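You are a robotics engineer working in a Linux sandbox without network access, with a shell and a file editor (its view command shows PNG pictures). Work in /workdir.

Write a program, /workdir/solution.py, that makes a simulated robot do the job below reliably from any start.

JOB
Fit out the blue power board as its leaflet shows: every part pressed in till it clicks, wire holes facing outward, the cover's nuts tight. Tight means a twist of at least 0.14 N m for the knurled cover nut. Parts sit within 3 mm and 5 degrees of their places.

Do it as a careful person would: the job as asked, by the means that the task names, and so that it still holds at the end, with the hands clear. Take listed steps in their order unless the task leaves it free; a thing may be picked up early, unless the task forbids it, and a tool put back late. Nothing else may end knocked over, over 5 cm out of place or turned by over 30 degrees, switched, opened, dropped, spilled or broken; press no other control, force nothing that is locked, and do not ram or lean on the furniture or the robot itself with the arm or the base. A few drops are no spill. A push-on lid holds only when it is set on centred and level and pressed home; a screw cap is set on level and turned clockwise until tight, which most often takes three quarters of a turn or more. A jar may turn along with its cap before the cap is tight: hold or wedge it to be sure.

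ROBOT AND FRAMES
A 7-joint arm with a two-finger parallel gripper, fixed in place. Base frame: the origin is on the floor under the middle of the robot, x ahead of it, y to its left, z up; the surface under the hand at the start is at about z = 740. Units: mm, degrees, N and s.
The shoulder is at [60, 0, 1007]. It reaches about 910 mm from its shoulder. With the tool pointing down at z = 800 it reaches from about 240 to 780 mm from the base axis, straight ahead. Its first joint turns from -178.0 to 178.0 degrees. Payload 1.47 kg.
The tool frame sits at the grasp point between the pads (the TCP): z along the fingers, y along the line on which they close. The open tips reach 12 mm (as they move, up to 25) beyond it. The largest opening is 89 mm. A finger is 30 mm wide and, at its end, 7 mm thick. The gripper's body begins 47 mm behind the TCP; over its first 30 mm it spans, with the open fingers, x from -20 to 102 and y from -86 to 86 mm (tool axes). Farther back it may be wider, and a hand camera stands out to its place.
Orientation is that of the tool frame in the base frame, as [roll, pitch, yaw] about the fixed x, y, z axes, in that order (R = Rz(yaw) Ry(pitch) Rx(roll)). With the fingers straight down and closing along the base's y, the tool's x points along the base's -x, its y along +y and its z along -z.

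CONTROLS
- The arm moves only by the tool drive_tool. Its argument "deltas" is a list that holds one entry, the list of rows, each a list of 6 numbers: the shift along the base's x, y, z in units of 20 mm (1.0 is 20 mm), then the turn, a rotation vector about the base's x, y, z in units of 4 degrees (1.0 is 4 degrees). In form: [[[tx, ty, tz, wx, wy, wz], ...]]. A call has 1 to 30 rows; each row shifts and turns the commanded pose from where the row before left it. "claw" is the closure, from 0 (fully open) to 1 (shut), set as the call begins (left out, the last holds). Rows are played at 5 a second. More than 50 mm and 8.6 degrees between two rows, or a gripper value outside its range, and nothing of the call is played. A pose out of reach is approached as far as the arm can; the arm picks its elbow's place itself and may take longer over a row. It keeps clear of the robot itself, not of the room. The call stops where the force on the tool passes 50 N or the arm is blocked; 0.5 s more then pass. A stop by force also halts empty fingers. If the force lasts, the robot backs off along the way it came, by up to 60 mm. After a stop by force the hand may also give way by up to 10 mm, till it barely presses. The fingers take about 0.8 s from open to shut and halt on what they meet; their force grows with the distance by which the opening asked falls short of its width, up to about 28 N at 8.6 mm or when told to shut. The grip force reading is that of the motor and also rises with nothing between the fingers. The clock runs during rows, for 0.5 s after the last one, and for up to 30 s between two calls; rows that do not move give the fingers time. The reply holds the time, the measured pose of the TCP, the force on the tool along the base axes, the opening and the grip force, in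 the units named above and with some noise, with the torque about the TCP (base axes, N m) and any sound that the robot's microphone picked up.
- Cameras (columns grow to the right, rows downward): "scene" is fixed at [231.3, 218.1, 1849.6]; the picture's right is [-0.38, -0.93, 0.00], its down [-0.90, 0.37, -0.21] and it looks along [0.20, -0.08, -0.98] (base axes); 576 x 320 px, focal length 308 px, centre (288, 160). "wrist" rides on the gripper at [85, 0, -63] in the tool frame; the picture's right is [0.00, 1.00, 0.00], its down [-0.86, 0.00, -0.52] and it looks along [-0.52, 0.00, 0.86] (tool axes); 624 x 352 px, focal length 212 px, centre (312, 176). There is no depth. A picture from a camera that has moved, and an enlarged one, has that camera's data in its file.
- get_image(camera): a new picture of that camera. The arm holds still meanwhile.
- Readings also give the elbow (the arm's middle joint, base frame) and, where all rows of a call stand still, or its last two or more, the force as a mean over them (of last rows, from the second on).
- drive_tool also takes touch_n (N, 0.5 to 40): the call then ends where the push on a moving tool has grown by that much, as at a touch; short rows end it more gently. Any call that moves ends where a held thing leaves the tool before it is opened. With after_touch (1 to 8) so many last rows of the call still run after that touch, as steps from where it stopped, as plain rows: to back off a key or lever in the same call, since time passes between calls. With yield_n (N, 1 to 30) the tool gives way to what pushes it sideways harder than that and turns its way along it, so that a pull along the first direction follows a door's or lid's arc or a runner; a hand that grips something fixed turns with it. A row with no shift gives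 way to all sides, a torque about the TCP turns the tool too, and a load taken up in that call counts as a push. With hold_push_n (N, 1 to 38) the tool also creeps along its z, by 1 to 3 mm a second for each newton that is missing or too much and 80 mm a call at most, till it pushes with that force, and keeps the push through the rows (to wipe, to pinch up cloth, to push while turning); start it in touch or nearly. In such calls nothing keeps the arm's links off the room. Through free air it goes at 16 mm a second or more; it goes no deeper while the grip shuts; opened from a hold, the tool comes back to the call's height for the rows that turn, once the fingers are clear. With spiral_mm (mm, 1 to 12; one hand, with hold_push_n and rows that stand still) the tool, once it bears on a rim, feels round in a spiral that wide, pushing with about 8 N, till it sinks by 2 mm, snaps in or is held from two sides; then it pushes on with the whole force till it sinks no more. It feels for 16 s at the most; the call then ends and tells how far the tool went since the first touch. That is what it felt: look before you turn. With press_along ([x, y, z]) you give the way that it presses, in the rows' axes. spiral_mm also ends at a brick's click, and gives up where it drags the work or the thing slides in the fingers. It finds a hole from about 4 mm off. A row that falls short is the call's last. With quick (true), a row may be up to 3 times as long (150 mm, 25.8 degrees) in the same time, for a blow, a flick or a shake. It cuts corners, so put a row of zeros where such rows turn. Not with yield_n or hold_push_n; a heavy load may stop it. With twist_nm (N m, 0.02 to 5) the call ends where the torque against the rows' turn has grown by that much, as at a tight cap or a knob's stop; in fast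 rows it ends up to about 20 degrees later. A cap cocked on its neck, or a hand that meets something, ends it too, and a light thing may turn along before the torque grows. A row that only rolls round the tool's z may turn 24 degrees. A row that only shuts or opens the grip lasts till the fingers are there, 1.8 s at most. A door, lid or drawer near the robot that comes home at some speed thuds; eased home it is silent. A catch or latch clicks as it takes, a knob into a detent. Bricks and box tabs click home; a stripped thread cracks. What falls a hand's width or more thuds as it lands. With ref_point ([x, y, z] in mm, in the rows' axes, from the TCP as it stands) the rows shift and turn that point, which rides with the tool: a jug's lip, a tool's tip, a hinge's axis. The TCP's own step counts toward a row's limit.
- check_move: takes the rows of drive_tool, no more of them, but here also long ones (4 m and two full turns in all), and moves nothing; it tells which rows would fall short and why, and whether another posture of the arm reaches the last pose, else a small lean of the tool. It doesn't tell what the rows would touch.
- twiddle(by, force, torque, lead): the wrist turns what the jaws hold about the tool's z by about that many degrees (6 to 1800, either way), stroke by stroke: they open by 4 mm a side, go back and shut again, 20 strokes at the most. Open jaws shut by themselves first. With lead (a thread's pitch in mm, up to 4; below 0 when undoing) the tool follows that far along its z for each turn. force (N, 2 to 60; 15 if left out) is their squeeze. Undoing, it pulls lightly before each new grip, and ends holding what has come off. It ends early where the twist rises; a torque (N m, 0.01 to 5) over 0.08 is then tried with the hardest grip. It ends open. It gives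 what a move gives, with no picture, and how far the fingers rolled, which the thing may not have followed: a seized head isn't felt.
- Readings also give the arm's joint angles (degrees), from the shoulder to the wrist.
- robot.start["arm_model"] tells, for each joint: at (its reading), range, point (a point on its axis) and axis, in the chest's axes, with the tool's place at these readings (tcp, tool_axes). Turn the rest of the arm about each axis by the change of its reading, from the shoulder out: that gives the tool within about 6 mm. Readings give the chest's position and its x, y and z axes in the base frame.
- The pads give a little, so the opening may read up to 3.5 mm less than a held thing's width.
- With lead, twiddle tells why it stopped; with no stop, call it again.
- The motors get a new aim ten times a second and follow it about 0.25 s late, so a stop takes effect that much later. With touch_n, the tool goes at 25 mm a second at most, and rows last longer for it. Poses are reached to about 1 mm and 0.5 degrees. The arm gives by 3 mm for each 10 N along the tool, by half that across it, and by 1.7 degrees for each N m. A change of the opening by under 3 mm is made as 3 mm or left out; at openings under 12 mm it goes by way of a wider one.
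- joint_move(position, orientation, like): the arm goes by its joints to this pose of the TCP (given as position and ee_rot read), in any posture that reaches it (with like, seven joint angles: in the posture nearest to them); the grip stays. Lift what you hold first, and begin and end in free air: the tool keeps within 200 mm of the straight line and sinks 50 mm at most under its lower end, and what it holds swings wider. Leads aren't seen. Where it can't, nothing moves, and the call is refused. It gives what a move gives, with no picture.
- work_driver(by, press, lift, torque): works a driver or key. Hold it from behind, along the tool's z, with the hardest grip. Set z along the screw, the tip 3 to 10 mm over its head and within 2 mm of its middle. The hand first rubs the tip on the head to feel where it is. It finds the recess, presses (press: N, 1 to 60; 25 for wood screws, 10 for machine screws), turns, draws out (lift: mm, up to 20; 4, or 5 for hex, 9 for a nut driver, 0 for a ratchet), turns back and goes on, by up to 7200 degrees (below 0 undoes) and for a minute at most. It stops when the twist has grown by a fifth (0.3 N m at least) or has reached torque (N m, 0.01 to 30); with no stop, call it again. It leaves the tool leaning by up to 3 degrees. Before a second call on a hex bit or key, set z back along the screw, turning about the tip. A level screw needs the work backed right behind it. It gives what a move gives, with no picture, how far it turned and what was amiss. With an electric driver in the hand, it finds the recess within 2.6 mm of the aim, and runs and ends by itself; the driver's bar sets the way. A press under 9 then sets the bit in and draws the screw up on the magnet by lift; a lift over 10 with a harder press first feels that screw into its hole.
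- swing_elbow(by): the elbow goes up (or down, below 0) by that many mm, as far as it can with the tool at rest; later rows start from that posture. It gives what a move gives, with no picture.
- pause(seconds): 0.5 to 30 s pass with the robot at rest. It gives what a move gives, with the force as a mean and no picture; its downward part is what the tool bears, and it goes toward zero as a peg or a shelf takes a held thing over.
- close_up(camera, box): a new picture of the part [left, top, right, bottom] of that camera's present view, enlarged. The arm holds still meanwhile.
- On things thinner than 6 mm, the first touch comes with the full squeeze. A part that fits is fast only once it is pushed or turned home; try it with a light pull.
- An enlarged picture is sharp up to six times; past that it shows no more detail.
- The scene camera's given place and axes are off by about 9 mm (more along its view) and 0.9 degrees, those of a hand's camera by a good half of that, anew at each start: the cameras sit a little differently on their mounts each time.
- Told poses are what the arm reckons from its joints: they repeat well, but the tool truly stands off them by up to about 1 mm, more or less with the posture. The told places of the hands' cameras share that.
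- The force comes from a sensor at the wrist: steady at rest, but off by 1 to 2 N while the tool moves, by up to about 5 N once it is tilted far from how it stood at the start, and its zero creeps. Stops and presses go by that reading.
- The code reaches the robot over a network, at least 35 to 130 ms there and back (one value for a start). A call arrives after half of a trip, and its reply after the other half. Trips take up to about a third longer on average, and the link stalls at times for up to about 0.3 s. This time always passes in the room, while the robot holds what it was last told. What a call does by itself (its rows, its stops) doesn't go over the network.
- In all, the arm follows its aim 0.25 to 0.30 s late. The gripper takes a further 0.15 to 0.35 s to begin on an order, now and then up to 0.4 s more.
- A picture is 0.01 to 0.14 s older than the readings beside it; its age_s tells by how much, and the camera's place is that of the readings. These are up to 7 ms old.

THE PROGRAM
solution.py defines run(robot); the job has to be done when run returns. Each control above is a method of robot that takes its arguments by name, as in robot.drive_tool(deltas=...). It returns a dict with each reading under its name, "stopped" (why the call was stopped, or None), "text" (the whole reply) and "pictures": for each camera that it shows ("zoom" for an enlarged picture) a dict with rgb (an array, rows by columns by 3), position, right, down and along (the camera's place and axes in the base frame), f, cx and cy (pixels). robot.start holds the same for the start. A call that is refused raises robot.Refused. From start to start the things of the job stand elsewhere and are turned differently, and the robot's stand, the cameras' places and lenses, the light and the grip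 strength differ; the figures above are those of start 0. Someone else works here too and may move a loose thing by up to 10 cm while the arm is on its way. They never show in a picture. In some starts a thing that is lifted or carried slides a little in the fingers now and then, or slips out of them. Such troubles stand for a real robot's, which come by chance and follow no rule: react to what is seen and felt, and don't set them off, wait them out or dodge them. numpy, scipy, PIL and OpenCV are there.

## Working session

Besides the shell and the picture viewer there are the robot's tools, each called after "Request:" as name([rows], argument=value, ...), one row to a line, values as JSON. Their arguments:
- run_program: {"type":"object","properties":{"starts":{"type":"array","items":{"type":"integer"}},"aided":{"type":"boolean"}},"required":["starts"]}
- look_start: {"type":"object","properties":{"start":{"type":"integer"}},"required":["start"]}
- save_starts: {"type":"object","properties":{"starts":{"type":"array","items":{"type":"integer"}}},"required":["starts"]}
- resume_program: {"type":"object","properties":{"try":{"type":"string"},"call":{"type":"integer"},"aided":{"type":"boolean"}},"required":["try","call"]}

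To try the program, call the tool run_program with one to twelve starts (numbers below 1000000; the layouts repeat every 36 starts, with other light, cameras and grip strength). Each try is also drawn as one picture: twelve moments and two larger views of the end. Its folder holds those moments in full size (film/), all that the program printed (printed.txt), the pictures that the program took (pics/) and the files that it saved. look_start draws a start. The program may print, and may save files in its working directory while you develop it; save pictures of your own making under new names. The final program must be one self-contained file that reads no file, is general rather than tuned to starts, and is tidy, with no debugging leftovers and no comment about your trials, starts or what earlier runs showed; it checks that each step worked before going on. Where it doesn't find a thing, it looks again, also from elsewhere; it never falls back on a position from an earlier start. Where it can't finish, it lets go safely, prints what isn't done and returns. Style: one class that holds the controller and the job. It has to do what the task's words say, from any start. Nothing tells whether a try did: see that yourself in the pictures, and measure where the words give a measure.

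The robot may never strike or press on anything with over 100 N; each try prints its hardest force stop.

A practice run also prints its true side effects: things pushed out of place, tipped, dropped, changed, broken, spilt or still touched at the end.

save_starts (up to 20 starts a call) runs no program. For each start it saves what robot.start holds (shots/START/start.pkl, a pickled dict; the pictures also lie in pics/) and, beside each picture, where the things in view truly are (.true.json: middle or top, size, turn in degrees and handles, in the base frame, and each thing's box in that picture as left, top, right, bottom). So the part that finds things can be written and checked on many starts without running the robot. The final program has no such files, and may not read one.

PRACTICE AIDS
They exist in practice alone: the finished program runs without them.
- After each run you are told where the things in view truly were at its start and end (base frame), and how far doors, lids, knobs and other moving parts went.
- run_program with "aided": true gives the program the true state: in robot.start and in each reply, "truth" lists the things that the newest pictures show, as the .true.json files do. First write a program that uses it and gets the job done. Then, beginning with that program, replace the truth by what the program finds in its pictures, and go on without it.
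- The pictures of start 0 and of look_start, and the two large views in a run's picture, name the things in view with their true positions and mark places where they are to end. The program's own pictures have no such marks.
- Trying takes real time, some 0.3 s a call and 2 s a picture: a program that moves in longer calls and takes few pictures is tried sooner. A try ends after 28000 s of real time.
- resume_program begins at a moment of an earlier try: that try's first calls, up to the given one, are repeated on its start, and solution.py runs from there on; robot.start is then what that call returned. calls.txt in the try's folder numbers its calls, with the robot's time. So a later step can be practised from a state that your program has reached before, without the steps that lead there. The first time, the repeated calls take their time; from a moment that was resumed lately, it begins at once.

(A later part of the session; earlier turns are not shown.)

```bash
cd /workdir && ls dev dev/src && wc -l dev/src/*.py
```

```text
dev:
ba0.py
ba1.py
base0.py
build.py
cr.py
debug.py
exp1.py
exp_base.py
fit_board.py
fit_fing.py
fit_parts.py
fit_trays.py
h0.npy
h1.pkl
lib.py
mo.py
mont.py
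mount0.npy
o1.txt
o2.txt
ortho.py
p.py
prof
q.py
show.py
sim.py
src
t.py
tools.py
w0.pkl
w11.pkl
w12.pkl
w14.pkl
w20.pkl
w24.pkl
w27.pkl
w28.pkl
w3.pkl
w31.pkl
w4.pkl
w5.pkl

dev/src:
a_geom.py
b_shape.py
c_models.py
d_view.py
d_w_colour.py
e_search.py
f_arm.py
g_world.py
g_x_match.py
h_plan.py
m_control.py
    79 dev/src/a_geom.py
   126 dev/src/b_shape.py
   195 dev/src/c_models.py
   155 dev/src/d_view.py
   102 dev/src/d_w_colour.py
   206 dev/src/e_search.py
   104 dev/src/f_arm.py
   173 dev/src/g_world.py
    97 dev/src/g_x_match.py
   394 dev/src/h_plan.py
   526 dev/src/m_control.py
  2157 total
```

```bash
cd /workdir && cat dev/src/a_geom.py dev/src/b_shape.py dev/src/c_models.py
```

```text
"""Fits out the blue power board: fuses, cover, nuts, relays, buzzer, module and terminals."""
from functools import lru_cache
from types import SimpleNamespace as Record

import cv2
import numpy as np
from scipy import ndimage
from scipy.optimize import linear_sum_assignment
from scipy.spatial.transform import Rotation

# ---------------------------------------------------------------- poses (4 x 4, mm and degrees)

X, Y, Z = np.eye(3)


def turn(vector):
    """The rotation matrix of a rotation vector, or of several."""
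    return Rotation.from_rotvec(vector, degrees=True).as_matrix()


def turn_vector(matrix):
    return Rotation.from_matrix(matrix).as_rotvec(degrees=True)


def pose(position=(0, 0, 0), rotation=None):
    position = np.asarray(position, float)
    rotation = np.eye(3) if rotation is None else np.asarray(rotation)
    out = np.zeros(np.broadcast_shapes(position.shape[:-1], rotation.shape[:-2]) + (4, 4))
    out[..., :3, :3], out[..., :3, 3], out[..., 3, 3] = rotation, position, 1
    return out


def flat_pose(x, y, z, yaw):
    return pose((x, y, z), turn(Z * yaw))


def inverse(frame):
    return np.linalg.inv(frame)


def carry(frame, points):
    """Points of a frame, or of several frames, in the outer frame."""
    points = np.asarray(points, float)
    shift = frame[..., None, :3, 3] if frame.ndim > 2 and points.ndim > 1 else frame[..., :3, 3]
    if points.ndim == 1:
        return frame[..., :3, :3] @ points + shift
    return points @ np.swapaxes(frame[..., :3, :3], -1, -2) + shift


def shifted(frame, shift):
    return pose(frame[..., :3, 3] + shift, frame[..., :3, :3])


def unit(vector):
    return vector / np.maximum(np.linalg.norm(vector, axis=-1, keepdims=True), 1e-9)


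def length(vector):
    return np.linalg.norm(vector, axis=-1)


def angle_between(a, b):
    return np.degrees(np.arccos(np.clip(np.sum(unit(a) * unit(b), -1), -1, 1)))


def yaw_of(frame):
    return np.degrees(np.arctan2(frame[..., 1, 0], frame[..., 0, 0]))


def gap(a, b):
    """How far apart two poses are: mm and degrees."""
    return length(a[:3, 3] - b[:3, 3]), length(turn_vector(a[:3, :3] @ b[:3, :3].T))


def aligning(a, b):
    """The smallest rotation that takes direction a to direction b."""
    return turn(unit(np.cross(a, b)) * angle_between(a, b))


# ---------------------------------------------------------------- shapes
# A shape is a list of sample points on its edges and of the boxes that fill it. A row of edge
# samples holds: point, tangent, the two faces' normals, fillet radius, kind, length stood for.

CREASE, LIMB, MARK, PIN = range(4)


def edge(a, b, n1, n2, step, kind=CREASE, fillet=0.0):
    a, b = np.asarray(a, float), np.asarray(b, float)
    count = max(1, int(round(length(b - a) / step + 0.013)))
    points = a + (b - a) * ((np.arange(count) + 0.5) / count)[:, None]
    rest = np.r_[unit(b - a), n1, n2, fillet, kind, length(b - a) / count]
    return np.c_[points, np.tile(rest, (count, 1))]


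def box_edges(low, high, step, fillet=0.0, floor=True, corner=0.0):
    """The edges of a box; without the floor's if it grows out of something."""
    ends = np.array([low, high], float) + np.array([[fillet], [-fillet]])
    rows = []
    for along in range(3):
        i, j = (along + 1) % 3, (along + 2) % 3
        for si in (0, 1):
            for sj in (0, 1):
                if along == 2 and corner or not floor and (i == 2 and not si or j == 2 and not sj):
                    continue
                a, b = ends[0].copy(), ends[1].copy()
                a[i] = b[i] = ends[si, i]
                a[j] = b[j] = ends[sj, j]
                a[along] += corner
                b[along] -= corner
                rows.append(edge(a, b, np.eye(3)[i] * (2 * si - 1), np.eye(3)[j] * (2 * sj - 1),
                                 step, CREASE, fillet))
    return np.vstack(rows)


def outline(corners, normal, step, kind=MARK, closed=True):
    """A line drawn on a face, or the rim of a thin blade, which shows from both sides."""
    corners, normal = np.asarray(corners, float), np.asarray(normal, float)
    pairs = list(zip(corners, np.roll(corners, -1, 0)))[:None if closed else -1]
    other = -normal if kind == PIN else normal
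    return np.vstack([edge(a, b, normal, other, step, kind) for a, b in pairs])


def rectangle(x, y, z, wide, deep, step):
    signs = np.array([(-1, -1), (1, -1), (1, 1), (-1, 1)]) / 2
    return outline([(x + a * wide, y + b * deep, z) for a, b in signs], Z, step)


def circle(x, y, z, radius, step, normal=Z, rim=False, fillet=0.0):
    count = max(8, int(round(2 * np.pi * round(radius) / step)))
    a = np.arange(count) * 2 * np.pi / count
    out = np.c_[np.cos(a), np.sin(a), np.zeros(count)]
    face = np.tile(normal, (count, 1))
    points = np.array([x, y, z]) + out * (radius - fillet) - face * fillet
    rest = np.tile([fillet, CREASE if rim else MARK, 2 * np.pi * radius / count], (count, 1))
    return np.c_[points, np.cross(Z, out), face, out if rim else face, rest]


def cylinder_edges(x, y, z0, z1, radius, step, fillet=0.0, floor=True):
    rows = [circle(x, y, z1, radius, step, Z, True, fillet)]
    if floor:
        rows.append(circle(x, y, z0, radius, step, -Z, True, fillet))
    for a in np.arange(0, 360, 15):
        at = np.array([x, y, 0]) + turn(Z * a)[:, 0] * radius
        rows.append(edge(at + Z * (z0 + fillet), at + Z * (z1 - fillet), turn(Z * (a - 7.5))[:, 0],
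                         turn(Z * (a + 7.5))[:, 0], step, LIMB))
    return np.vstack(rows)


def block(x, y, z0, z1, wide, deep):
    return [(x - wide / 2, y - deep / 2, z0), (x + wide / 2, y + deep / 2, z1)]


def disc_blocks(x, y, z0, z1, radius):
    """Boxes that together nearly fill a cylinder."""
    return [block(x, y, z0, z1, 2 * radius * np.cos(a), 2 * radius * np.sin(a))
            for a in np.radians([20, 45, 70])]


def box_points(box, step):
    """Points on the faces of a box."""
    low, high = np.asarray(box, float)
    lines = [np.linspace(a, b, max(2, int(np.ceil((b - a) / step)) + 1)) for a, b in zip(low, high)]
    points = np.stack(np.meshgrid(*lines), -1).reshape(-1, 3)
    return points[((points == low) | (points == high)).any(1)]


def make_shape(rows, boxes, **extra):
    rows = np.vstack(rows)
    return Record(points=rows[:, :3], tangent=rows[:, 3:6], n1=rows[:, 6:9], n2=rows[:, 9:12],
                  fillet=rows[:, 12], kind=rows[:, 13].astype(int), span=rows[:, 14],
                  boxes=np.array(boxes, float).reshape(-1, 2, 3), **extra)


def hidden(points, eye, boxes, shrink=0.25):
    """Which points lie behind or in one of the boxes, seen from the eye."""
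    if not len(boxes) or not len(points):
        return np.zeros(len(points), bool)
    ray = (eye - points).astype(np.float32)
    ray[np.abs(ray) < 1e-6] = 1e-6
    near = np.zeros((len(points), len(boxes)), np.float32)
    far = np.ones_like(near)
    for k in range(3):
        a = (boxes[:, 0, k] + shrink - points[:, k, None]).astype(np.float32) / ray[:, k, None]
        b = (boxes[:, 1, k] - shrink - points[:, k, None]).astype(np.float32) / ray[:, k, None]
        near, far = np.maximum(near, np.minimum(a, b)), np.minimum(far, np.maximum(a, b))
    return (near < far).any(1)


def seen_edges(shape, eye):
    """The edge samples that show from the eye (shape's frame): index, point, is it a contour."""
    ray = unit(eye - shape.points)
    f1, f2 = np.sum(shape.n1 * ray, 1), np.sum(shape.n2 * ray, 1)
    contour = f1 * f2 <= 0
    shown = np.maximum(f1, f2) > np.where(shape.kind == MARK, 0.2, 0)
    shown &= (contour | (shape.kind != LIMB)) & (np.abs(np.sum(shape.tangent * ray, 1)) < 0.96)
    index = np.flatnonzero(shown)
    middle = unit(shape.n1[index] + shape.n2[index])
    side = unit(np.cross(ray[index], shape.tangent[index]))
    side *= np.sign(np.sum(side * middle, 1))[:, None]
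    fillet = shape.fillet[index, None]
    points = shape.points[index] + np.where(contour[index, None], side, middle) * fillet
    clear = ~hidden(shape.points[index] + (shape.n1[index] + shape.n2[index]) * fillet, eye, shape.boxes)
    return index[clear], points[clear], contour[index[clear]]


# ---------------------------------------------------------------- the kit
# The board's frame lies on the table under its middle, with x along the rows as the leaflet shows
# them and y toward the relays. A part's frame is in the middle of its body's underside, and has
# the board's axes once the part is fitted.

TABLE = 740.0
FUSE_SEATS = [(-86 + 24 * k, 0, 17.0) for k in range(6)]
RELAY_SEATS = [(-98 + 46 * k, 47, 21.1) for k in range(4)]
BUZZER_SEAT, MODULE_SEAT = (100, -8, 16.6), (94, 42, 17.3)
TERMINAL_SEATS = {6: (-90, -48, 16.2), 2: (-45, -48, 16.2), 4: (-2, -48, 16.2), 3: (42, -48, 16.2),
                  5: (90, -48, 16.2)}
STUDS, STUD_TOP, SHOULDER, COVER_REST = (-113, 61), 50.0, 33.6, 21.6
POCKETS = {3: (-52, -35), 2: (0, -35), 4: (52, -35), 6: (-42, 12), 5: (42, 12)}
TRAY_TOP, POCKET_TOP = 6.0, 15.0


def solid_shape(solids, rows, step, extra=(), **more):
    """A shape of boxes, each with the options of its edges, and of further edges and boxes."""
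    edges = [box_edges(*box, step, **options) for box, options in solids]
    return make_shape(edges + rows, [box for box, _ in solids] + list(extra), **more)


def board_shape():
    solids = [(block(0, 0, 0, 6, 256, 146), dict(corner=7, fillet=0.5)),
              (block(0, 0, 6, 7.6, 246, 136), dict(corner=2, floor=False))]
    sockets = [(seat, 30) for seat in RELAY_SEATS] + [(seat, 21) for seat in FUSE_SEATS]
    for (x, y, z), wide in sockets + [(MODULE_SEAT, 38), (BUZZER_SEAT, 21.7)]:
        solids.append((block(x, y, 7.6, z, wide, wide), dict(fillet=0.3)))
    rows = [rectangle(x, y + side, z, 1.7, 6.0, 3) for x, y, z in FUSE_SEATS for side in (-4.6, 4.6)]
    for poles, (x, y, z) in TERMINAL_SEATS.items():
        solids.append((block(x, y, 7.6, z, 5.08 * poles + 7.3, 12.4), {}))
        rows.append(rectangle(x, y, z, 5.08 * poles + 3.5, 8.6, 3))
    rows += [cylinder_edges(x, 0, SHOULDER, STUD_TOP, 2.5, 3, 0.8, False) for x in STUDS]
    rows += [circle(x, y, 9.2, 2.9, 2) for x in (-117, 117) for y in (-62, 62)]
    posts = [box for x in STUDS for box in disc_blocks(x, 0, 7.6, SHOULDER, 4.7) + disc_blocks(x, 0, 7, STUD_TOP, 2.5)]
    colours = {1: "blue", **{len(solids) - 1 - k: "green" for k in range(len(TERMINAL_SEATS))}}
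    return solid_shape(solids, rows, 3, posts, size=(256, 146), plate=solid_shape(solids[:1], [], 4), nests=[],
                       colours=colours)


def tray_shape(size, nests, pegs=()):
    solids = [(block(0, 0, 0, TRAY_TOP, *size), dict(corner=7, fillet=0.5))]
    solids += [(block(x, y, TRAY_TOP, z, wide + 7.2, deep + 7.2), dict(floor=False)) for x, y, z, wide, deep in nests]
    solids += [(block(x, y, TRAY_TOP, 9.5, 3.4, 3.4), dict(floor=False)) for x, y in pegs]
    return solid_shape(solids, [rectangle(*nest, 3) for nest in nests], 3, size=size,
                       plate=solid_shape(solids[:1], [], 4), nests=nests)


def box_corners(box):
    return np.array([(x, y, z) for x in np.array(box)[:, 0] for y in np.array(box)[:, 1] for z in np.array(box)[:, 2]], float)


def part_shape(solids, rows, step, extra=(), body=None, hulls=None, alike=360, blades=(), metal=None, radial=False):
    """A part. Its body is what the jaws take, its hulls have its colour and its blades the metal's.
    It looks the same when turned about its z by alike degrees; if radial, its body is round."""
    shape = solid_shape(solids, rows + list(blades), step, extra, alike=alike, metal=metal, radial=radial,
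                        blades=[samples[:, :3] for samples in blades])
    shape.body = np.array(body or solids[0][0], float)
    shape.hulls = hulls or [box_corners(shape.body)]
    shape.corners = np.vstack([box_corners(box) for box in shape.boxes])
    shape.middle = (shape.corners.min(0) + shape.corners.max(0)) / 2
    shape.core = 0.6 * box_corners(shape.body) + 0.4 * shape.body.mean(0)
    shape.radius = length(shape.corners - shape.middle).max()
    shape.pins = -shape.corners[:, 2].min()
    return shape


def drum(z0, z1, radius):
    return [np.vstack([circle(0, 0, z, radius, 4)[:, :3] for z in (z0, z1)])]


def blade(x, y, along, wide, long, tip, taper):
    bends = [(-wide, 0), (-wide, taper - long), (-tip, -long), (tip, -long), (wide, taper - long), (wide, 0)]
    return outline([(x, y, 0) + along * a / 2 + Z * z for a, z in bends], np.cross(along, Z), 1.5, PIN, False)


def fuse_shape():
    solids = [(block(0, 0, 0, 10, 4.3, 18.5), dict(fillet=0.3)), (block(0, 0, 10, 12.3, 5.6, 19.1), dict(fillet=0.3))]
    blades = [blade(0, y, Y, 5.1, 6.6, 3.2, 1.6) for y in (-4.7, 4.7)]
    return part_shape(solids, [], 1.5, [block(0, 0, -6.6, 0, 0.45, 14.5)], block(0, 0, 0, 12.3, 5, 19), alike=180,
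                      blades=blades, metal="grey")


def relay_shape():
    spots = [(-8.5, 0, Y), (8.5, 0, Y), (0, 8, X), (0, -8, Y)]
    return part_shape([(block(0, 0, 0, 25, 28, 28), dict(fillet=1.1))], [rectangle(0, -10.15, 25, 22, 3.2, 1.5)], 2,
                      [block(0, -1.4, -11, -10.6, 18, 20)], metal="brass",
                      blades=[blade(x, y, way, 6.5, 11, 4.5, 1.3) for x, y, way in spots])


def terminal_shape(poles):
    long = 3.8 + 5.08 * poles
    solids = [(block(0, 0, 0, 14, long, 15), dict(fillet=0.7)), (block(0, 2, -6.6, 0, long - 1.8, 7.1), {})]
    tip = outline([(a * (long / 2 - 1.9), 2 + b * 2.55, -7.9) for a, b in ((-1, -1), (1, -1), (1, 1), (-1, 1))], -Z, 1.5)
    holes = [outline([(x - 1.5, -7.5, 4), (x + 1.5, -7.5, 4), (x + 1.5, -7.5, 8.6), (x - 1.5, -7.5, 8.6)], -Y, 1.5)
             for x in 5.08 * (np.arange(poles) - (poles - 1) / 2)]
    return part_shape(solids, [tip] + holes, 1.5, [block(0, 2, -7.9, -6.6, long - 3.8, 5.1)],
                      hulls=[box_corners(solids[0][0]), box_corners(block(0, 2, -7.6, 0, long - 2, 6.9))])


def module_shape():
    fins = [(block(4.69 * k, 3.55, 10.2, 22.15, 1.5, 32.7), dict(floor=False)) for k in range(-4, 5)]
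    pins = [cylinder_edges(x, y, -5.9, 0, 1, 1.5) for x, y in ((-12, 12), (-12, -12), (12, 5), (12, -5))]
    return part_shape([(block(0, 0, 0, 10.2, 40, 40), dict(fillet=0.85))] + fins, pins, 2.5,
                      [block(0, 0, -5.9, -5.5, 26, 26)], block(0, 0, 0, 22.15, 40, 40))


def buzzer_shape():
    rows = [cylinder_edges(0, 0, 0, 15, 11.9, 2, 0.9), circle(0, 0, 15, 2, 1.5)]
    rows += [cylinder_edges(x, 0, -6, 0, 0.8, 1.5) for x in (-6, 6)]
    return part_shape([], rows, 2, disc_blocks(0, 0, 0, 15, 11.9) + [block(0, 0, -6, -5.6, 13.6, 1.6)],
                      block(0, 0, 0, 15, 23.8, 23.8), drum(0, 15, 11.8), 180, radial=True)


def nut_shape():
    rows = [cylinder_edges(0, 0, 3.4, 12.4, 11.06, 2), circle(0, 0, 12.4, 2.5, 1.5), circle(0, 0, 0, 2.5, 1.5, -Z),
            cylinder_edges(0, 0, 0, 3.4, 5.5, 2)]
    return part_shape([], rows, 2, disc_blocks(0, 0, 3.4, 12.4, 11.06) + disc_blocks(0, 0, 0, 3.4, 5.5),
                      block(0, 0, 3.4, 12.4, 22, 22), drum(3.4, 12.4, 11.06), 10, radial=True)


def cover_shape():
    rim = outline([(-97, -17, 15), (97, -17, 15), (97, 17, 15), (-97, 17, 15)], Z, 3, PIN)
    holes = [circle(x, 0, 15, 3, 1) for x in (-87, 87)]
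    shape = part_shape([], [rim] + holes, 3, [block(0, 0, 0, 15, 194, 34)], block(0, 0, 0, 15, 194, 34), alike=180)
    shape.kind[:] = MARK
    return shape


BOARD = board_shape()
SMALL_TRAY = tray_shape((170, 216), [(-60 + 24 * k, -82, 13.6, 1.7, 15.8) for k in range(6)]
                        + [(x, y, POCKET_TOP, 2.7 + 5.08 * poles, 7.8) for poles, (x, y) in POCKETS.items()],
                        [(-30, 72), (30, 72)])
RELAY_TRAY = tray_shape((152, 200), [(x, y, 18, 22.6, 24.5) for x in (-38, 38) for y in (-70, -5)]
                        + [(-38, 62.5, 13.5, 28, 28), (38, 62.5, 13.5, 15.8, 3.6)])
FUSE, RELAY, MODULE, BUZZER, NUT, COVER = (fuse_shape(), relay_shape(), module_shape(), buzzer_shape(), nut_shape(),
                                           cover_shape())
TERMINALS = {poles: terminal_shape(poles) for poles in TERMINAL_SEATS}


def job_parts():
    """The leaflet's steps, each a list of parts with their seats on the board."""
    def part(name, shape, colour, seat):
        return Record(name=name, shape=shape, colour=colour, seat=pose(seat), frame=None, fitted=False,
                      refuted=[], failed=[], rounds=0)

    fuses = zip(("purple", "orange", "brown", "red", "blue", "yellow"), FUSE_SEATS)
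    relays = zip(("black", "grey", "yellow", "teal"), RELAY_SEATS)
    return [[part(f"{colour} fuse", FUSE, colour, seat) for colour, seat in fuses],
            [part("cover", COVER, None, (np.mean(STUDS), 0, COVER_REST))],
            [part(f"{side} nut", NUT, "brass", (x, 0, COVER_REST + 15)) for side, x in zip(("left", "right"), STUDS)],
            [part(f"{colour} relay", RELAY, colour, seat) for colour, seat in relays],
            [part("buzzer", BUZZER, "black", BUZZER_SEAT), part("module", MODULE, "grey", MODULE_SEAT)],
            [part(f"{poles} pole terminal", TERMINALS[poles], "green", seat) for poles, seat in TERMINAL_SEATS.items()]]


# ---------------------------------------------------------------- the hand, in the tool's frame

def tip_of(opening):
    """How far the fingertips reach beyond the TCP; they move on an arc."""
    return np.sqrt(55 ** 2 - (opening / 2 - 9) ** 2) - 29.9


@lru_cache(maxsize=256)
def hand_boxes(opening):
    half, tip = opening / 2, tip_of(opening)
    side = [(15.7, half, half + 7, tip - 40, tip), (10.5, half + 7, half + 13, tip - 40, tip - 10.5),
            (18, half + 2, half + 20, tip - 55, tip - 38), (18, min(half, 14), half + 36, -77, tip - 54)]
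    boxes = [[(-x, min(s * a, s * b), z0), (x, max(s * a, s * b), z1)] for x, a, b, z0, z1 in side for s in (-1, 1)]
    return np.array(boxes + [[(-20, -52, -77), (20, 52, -50)]])


HAND_REAR = [[(45, -24, -105), (104, 24, -48)], [(-38, -52, -150), (38, 52, -77)], [(-42, -42, -250), (42, 42, -150)]]


@lru_cache(maxsize=256)
def hand_points(opening):
    """Points all over the fingers, and over the rest of the hand with the camera and the flange."""
    boxes = list(hand_boxes(opening)) + HAND_REAR
    tips = np.vstack([box_points(box, 2.4) for box in boxes[:4]])
    rest = np.vstack([box_points(box, 7 if k < 5 else 12) for k, box in enumerate(boxes[4:])])
    return tips[(tips[:, 2] > tips[:, 2].max() - 22) | (np.arange(len(tips)) % 3 == 0)], rest


def finger_shape(opening):
    """Those edges of the fingers that stand out against what lies behind them."""
    half, tip, rows = opening / 2, tip_of(opening), []
    for s in (-1, 1):
        rows += [edge((-14.6, s * half, tip - 32), (-14.6, s * half, tip - 5), -X, -s * Y, 1.5),
                 edge((-11, s * half, tip - 0.6), (11, s * half, tip - 0.6), Z, -s * Y, 1.5),
                 edge((15.7, s * (half + 6.9), tip - 9), (15.7, s * (half + 6.9), tip - 4), X, s * Y, 1),
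                 edge((14.7, s * (half + 2.5), tip - 0.4), (14.7, s * (half + 5.5), tip - 0.4), X, Z, 1)]
    return make_shape(rows, [])
```

```bash
cd /workdir && cat dev/src/d_view.py dev/src/d_w_colour.py
```

```text
# ---------------------------------------------------------------- pictures and edge fitting

def camera_pose(picture):
    axes = Rotation.from_matrix(np.c_[picture["right"], picture["down"], picture["along"]])
    return pose(picture["position"], axes.as_matrix())


def make_view(picture, opening, tool, mount):
    """A picture of the hand camera, with the tool's pose and the camera's true place on the tool."""
    rgb = np.asarray(picture["rgb"], np.uint8)
    soft = cv2.GaussianBlur(rgb.astype(np.float32), (0, 0), 0.9)
    level = cv2.GaussianBlur(soft.mean(2), (0, 0), 2.0)[..., None] + 25
    dx = cv2.Sobel(soft, cv2.CV_32F, 1, 0, scale=1 / 8) / level
    dy = cv2.Sobel(soft, cv2.CV_32F, 0, 1, scale=1 / 8) / level
    grain = max(0.002, float(np.percentile(length(dx[::3, ::3]), 35)))
    return Record(rgb=rgb, soft=soft, dx=dx, dy=dy, grain=grain, tool=tool, camera=tool @ mount,
                  opening=opening, f=float(picture["f"]), size=np.array(rgb.shape[1::-1]),
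                  centre=np.array([picture["cx"], picture["cy"]]) - 0.5, screens=[])


def project(view, points):
    """Pixels and depths of points of the base frame."""
    local = (points - view.camera[:3, 3]) @ view.camera[:3, :3]
    depth = np.maximum(local[..., 2], 1.0)
    return local[..., :2] / depth[..., None] * view.f + view.centre, depth


def rays(view, pixels):
    local = (np.asarray(pixels, float) - view.centre) / view.f
    return unit(np.concatenate([local, np.ones(local.shape[:-1] + (1,))], -1)) @ view.camera[:3, :3].T


def on_level(view, pixels, z):
    """Where the rays of these pixels meet the level z."""
    ray, eye = rays(view, pixels), view.camera[:3, 3]
    return eye + ray * ((z - eye[2]) / np.minimum(ray[..., 2], -1e-3))[..., None]


def sample(image, pixels):
    pixels = np.asarray(pixels, np.float32)
    flat = pixels.reshape(1, -1, 2) if pixels.ndim != 3 else pixels
    if not flat.size:
        return np.zeros(pixels.shape[:-1] + image.shape[2:], image.dtype)
    out = cv2.remap(image, flat[..., 0], flat[..., 1], cv2.INTER_LINEAR, borderMode=cv2.BORDER_REPLICATE)
    return out.reshape(pixels.shape[:-1] + image.shape[2:])


def in_sight(view, points, margin=3, hand=True):
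    """Which points are in the picture and neither behind the hand nor behind a known thing."""
    pixels, depth = project(view, points)
    good = (depth > 20) & ((pixels > margin) & (pixels < view.size - 1 - margin)).all(-1)
    screens = view.screens + [(view.tool, hand_boxes(round(view.opening, 1)))] * hand
    for frame, boxes in screens:
        back = inverse(frame)
        good[good] = ~hidden(carry(back, points[good]), carry(back, view.camera[:3, 3]), boxes)
    return good


def find_edges(view, shape, frame, reach, hand=True):
    """Looks up to reach mm to both sides of each edge sample for the edge in the picture."""
    eye = view.camera[:3, 3]
    index, points, contour = seen_edges(shape, carry(inverse(frame), eye))
    points = carry(frame, points)
    good = in_sight(view, points, hand=hand)
    index, points, contour = index[good], points[good], contour[good]
    across = unit(np.cross(points - eye, shape.tangent[index] @ frame[:3, :3].T))
    found = Record(index=index, points=points, across=across, contour=contour,
                   offset=np.zeros(len(index)), strength=np.zeros(len(index)), pixel=np.ones(len(index)))
    if not len(index):
        return found
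    pixels, _ = project(view, points)
    normal = unit((across @ view.camera[:3, :3])[:, :2])
    scale = np.sum((project(view, points + 0.1 * across)[0] - pixels) * normal, 1) / 0.1
    half = int(np.ceil(max(2.0, reach * np.median(scale)))) + 1
    steps = np.arange(-half, half + 1)
    line = pixels[:, None] + steps[:, None] * normal[:, None]
    dx, dy = sample(view.dx, line), sample(view.dy, line)
    nx, ny = normal[:, 0, None, None], normal[:, 1, None, None]
    power = length(dx * nx + dy * ny)
    clean = np.maximum(power - 1.5 * length(dx * ny - dy * nx) - 1.5 * view.grain, 0)[:, 1:-1]
    peak = (power[:, 1:-1] >= power[:, :-2]) & (power[:, 1:-1] > power[:, 2:])
    strength = peak * clean / (clean + 0.012)
    best = np.argmax(strength * np.exp(-(steps[1:-1] / (0.8 * half)) ** 2), 1)
    row = np.arange(len(best))
    a, b, c = power[row, best], power[row, best + 1], power[row, best + 2]
    fine = np.clip(0.5 * (a - c) / np.minimum(a - 2 * b + c, -1e-9), -0.5, 0.5)
    found.offset, found.strength, found.pixel = (steps[best + 1] + fine) / scale, strength[row, best], 1 / scale
    return found


def edge_weights(found, shape, reach):
    width = np.maximum(0.35 * reach, 0.6 * found.pixel)
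    return (found.strength * shape.span[found.index] / (1 + (found.offset / width) ** 2) ** 2
            / (found.pixel ** 2 + 0.1 ** 2) * 0.1)


def levers(found, about):
    """How each edge sample moves across itself with a shift (mm) and a turn (degrees)."""
    return np.c_[found.across, np.radians(np.cross(found.points - about, found.across))]


def moved(frame, change):
    return pose(frame[:3, 3] + change[:3], turn(change[3:6]) @ frame[:3, :3])


def fit_shape(views, shape, frame, reaches=(2.5, 1.5, 0.8, 0.5), spread=(9, 9, 9, 20, 20, 20),
              axes=np.eye(3), slack=0.4):
    """Fits a shape's pose to the edges of the views. It stays near the given pose, within about
    spread (mm, degrees, along axes); each view may be off by slack mm, as the arm is."""
    first, count = frame, len(views)
    both = np.kron(np.eye(2), axes)
    prior = np.zeros((6 + 3 * count,) * 2)
    prior[:6, :6] = both @ np.diag(1 / np.square(np.asarray(spread, float))) @ both.T
    prior[6:, 6:] = np.eye(3 * count) / (slack if count > 1 else 0.001) ** 2
    drift = np.zeros((count, 3))
    for reach in reaches:
        away = np.r_[frame[:3, 3] - first[:3, 3], turn_vector(frame[:3, :3] @ first[:3, :3].T), drift.ravel()]
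        matrix, vector = prior.copy(), -prior @ away
        for k, view in enumerate(views):
            found = find_edges(view, shape, shifted(frame, drift[k]), reach)
            rows = np.zeros((len(found.index), len(vector)))
            rows[:, :6], rows[:, 6 + 3 * k:9 + 3 * k] = levers(found, frame[:3, 3]), found.across
            weighted = rows.T * edge_weights(found, shape, reach)
            matrix += weighted @ rows
            vector += weighted @ found.offset
        change = np.linalg.solve(matrix, vector)
        frame, drift = moved(frame, change), drift + change[6:].reshape(-1, 3)
    return frame, drift


def fit_mount(views, mount):
    """The camera's true place on the tool, from pictures of the fingers at different openings."""
    shapes = [finger_shape(view.opening) for view in views]
    tries = np.mgrid[-10:10.1, -10:10.1, -22:22.1:2].reshape(3, -1).T @ mount[:3, :3].T
    score = 0
    for view, shape in zip(views, shapes):
        view.camera = view.tool @ mount
        power = np.minimum(np.hypot(length(view.dx), length(view.dy)), 0.08)
        dark = cv2.erode(view.soft.max(2), np.ones((5, 5), np.uint8)) < 90
        pixels = project(view, carry(view.tool, shape.points - tries[:, None]))[0]
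        score = score + sample(cv2.GaussianBlur(power * dark, (0, 0), 2.0), pixels).mean(1)
    mount = shifted(mount, tries[np.argmax(score)])
    for reach in (2.0, 1.5, 1.0, 0.7, 0.5, 0.4, 0.3):
        matrix, vector, strength = np.diag([0.1] * 3 + [1.0] * 3), np.zeros(6), []
        for view, shape in zip(views, shapes):
            view.camera = view.tool @ mount
            found = find_edges(view, shape, view.tool, reach, hand=False)
            rows = -levers(found, view.camera[:3, 3]) @ np.kron(np.eye(2), view.tool[:3, :3])
            weighted = rows.T * edge_weights(found, shape, reach)
            matrix, vector = matrix + weighted @ rows, vector + weighted @ found.offset
            strength += list(found.strength * (np.abs(found.offset) < 0.15))
        mount = moved(mount, np.linalg.solve(matrix, vector))
    return mount, np.mean(strength)


# ---------------------------------------------------------------- colours

# Red and blue against green, and the brightness against the table's, all as logarithms.
PALETTE = {"purple": (0.32, 0.56, 0.05), "orange": (0.57, -0.71, 0.36), "brown": (0.31, -0.31, -0.21),
           "red": (1.09, -0.09, 0.24), "blue": (-0.5, 0.5, 0.19), "yellow": (0.16, -1.35, 0.42),
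           "teal": (-0.97, -0.02, -0.05), "green": (-0.79, -0.53, 0.16), "brass": (0.26, -0.9, 0.3),
           "grey": (-0.03, 0.01, -0.15), "black": (0.0, 0.0, -1.1)}
TABLE_TINT = np.array([0.82, 1.0, 1.11], np.float32)


def colour_cast(views):
    """The camera's colour cast and the table's brightness; the table fills most of these views."""
    smooth = np.vstack([view.soft[::4, ::4][length(view.dx[::4, ::4]) + length(view.dy[::4, ::4]) < 5 * view.grain]
                        for view in views])
    smooth = smooth[smooth[:, 1] > 60]
    tints = smooth / smooth[:, 1:2]
    tint = np.median(tints, 0)
    for reach in (0.12, 0.06, 0.03):
        tint = np.median(tints[length(tints - tint) < reach], 0)
    return (tint / TABLE_TINT).astype(np.float32), float(np.median(smooth[length(tints - tint) < 0.06, 1]))


def chroma_of(rgb):
    """Red and blue against green, whatever the brightness."""
    logs = np.log(rgb + 10)
    return logs[..., ::2] - logs[..., 1:2]


def add_colours(view, cast, light):
    """Gives a view its true colours, and marks where it shows the bare table."""
    view.colour = view.soft / cast
    view.chroma = chroma_of(view.colour)
    view.tinge = cv2.GaussianBlur(view.chroma - chroma_of(view.colour[..., 1:2] * TABLE_TINT), (0, 0), 1.0)
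    like = length(view.tinge) < 0.085
    view.light = float(np.median(view.colour[..., 1][like])) if like.mean() > 0.15 else light
    view.bare = like & (view.colour[..., 1] > 0.3 * view.light)
    view.likeness, view.backdrop, view.explained = {}, np.zeros(like.shape, np.uint8), np.zeros(like.shape, np.uint8)
    return view


def paint(image, view, points, value):
    """Fills the outline of these points in an image of the view's size."""
    pixels, depth = project(view, points)
    if (depth > 15).any():
        hull = cv2.convexHull(np.clip(pixels[depth > 15] * 4, -20000, 20000).astype(np.int32))
        cv2.fillConvexPoly(image, hull, value, shift=2)
    return image


def open_mask(view):
    """Where the view isn't blocked by the hand."""
    if not hasattr(view, "open"):
        mask = np.ones(view.rgb.shape[:2], np.uint8)
        for box in hand_boxes(round(view.opening, 1)):
            paint(mask, view, carry(view.tool, box_points(box + [[-1], [1]], 6)), 0)
        view.open = mask > 0
    return view.open


def tone_of(colour):
    """A number for each colour that shows against the others; all greys are one."""
    return list(PALETTE).index("black" if colour in ("grey", None) else colour) + 1


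def add_backdrop(view, things):
    """Marks the known things in a view: where they show, which edges are theirs, and what they hide."""
    view.likeness, view.screens = {}, []
    view.backdrop[:], view.explained[:] = 0, 0
    for thing in things:
        shape, frame = thing.shape, thing.frame
        middle, depth = project(view, frame[:3, 3])
        if (np.abs(middle - view.centre) > view.size / 2 + view.f / depth * np.abs(shape.boxes).max() * 1.5).any():
            continue
        view.screens.append((frame, shape.boxes))
        for k, box in enumerate(shape.boxes):
            paint(view.backdrop, view, carry(frame, box_corners(box + [[-0.7], [0.7]])),
                  tone_of(shape.colours.get(k) if shape is BOARD else thing.colour))
        index, points, _ = seen_edges(shape, carry(inverse(frame), view.camera[:3, 3]))
        half = shape.tangent[index] * shape.span[index, None] / 2
        pixels, depths = project(view, carry(frame, np.stack([points - half, points + half], 1).reshape(-1, 3)))
        lines = np.round(pixels).astype(np.int32).reshape(-1, 2, 2)[(depths.reshape(-1, 2) > 20).all(1)]
        cv2.polylines(view.explained, list(lines), False, 1, int(round(min(12, 1 + 1.4 * view.f / depth))))
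    return view


def likeness(view, colour):
    """How well each pixel fits a colour: 0 to 1, and a half where the backdrop has that colour too."""
    if colour not in view.likeness:
        wanted = np.array(PALETTE[colour][:2], np.float32)
        strength = length(wanted)
        if strength > 0.1:
            nearest = np.clip(view.chroma @ wanted / strength ** 2, 0.5, 1.35 if strength < 0.6 else 1.8)
            width = 0.08 + 0.1 * strength * np.maximum(nearest, 1)
            like = 1 / (1 + (length(view.chroma - nearest[..., None] * wanted) / width) ** 4)
            like *= np.clip(length(view.tinge) / 0.12 - 0.8, 0, 1)
        else:
            like = 1 / (1 + (length(view.chroma) / 0.16) ** 4) * ~view.bare
        masked = (view.backdrop == tone_of(colour)) & ((colour != "grey") | (view.colour[..., 1] < 0.65 * view.light))
        view.likeness[colour] = np.where(masked, np.minimum(like, 0.52), like).astype(np.float32)
    return view.likeness[colour]
```

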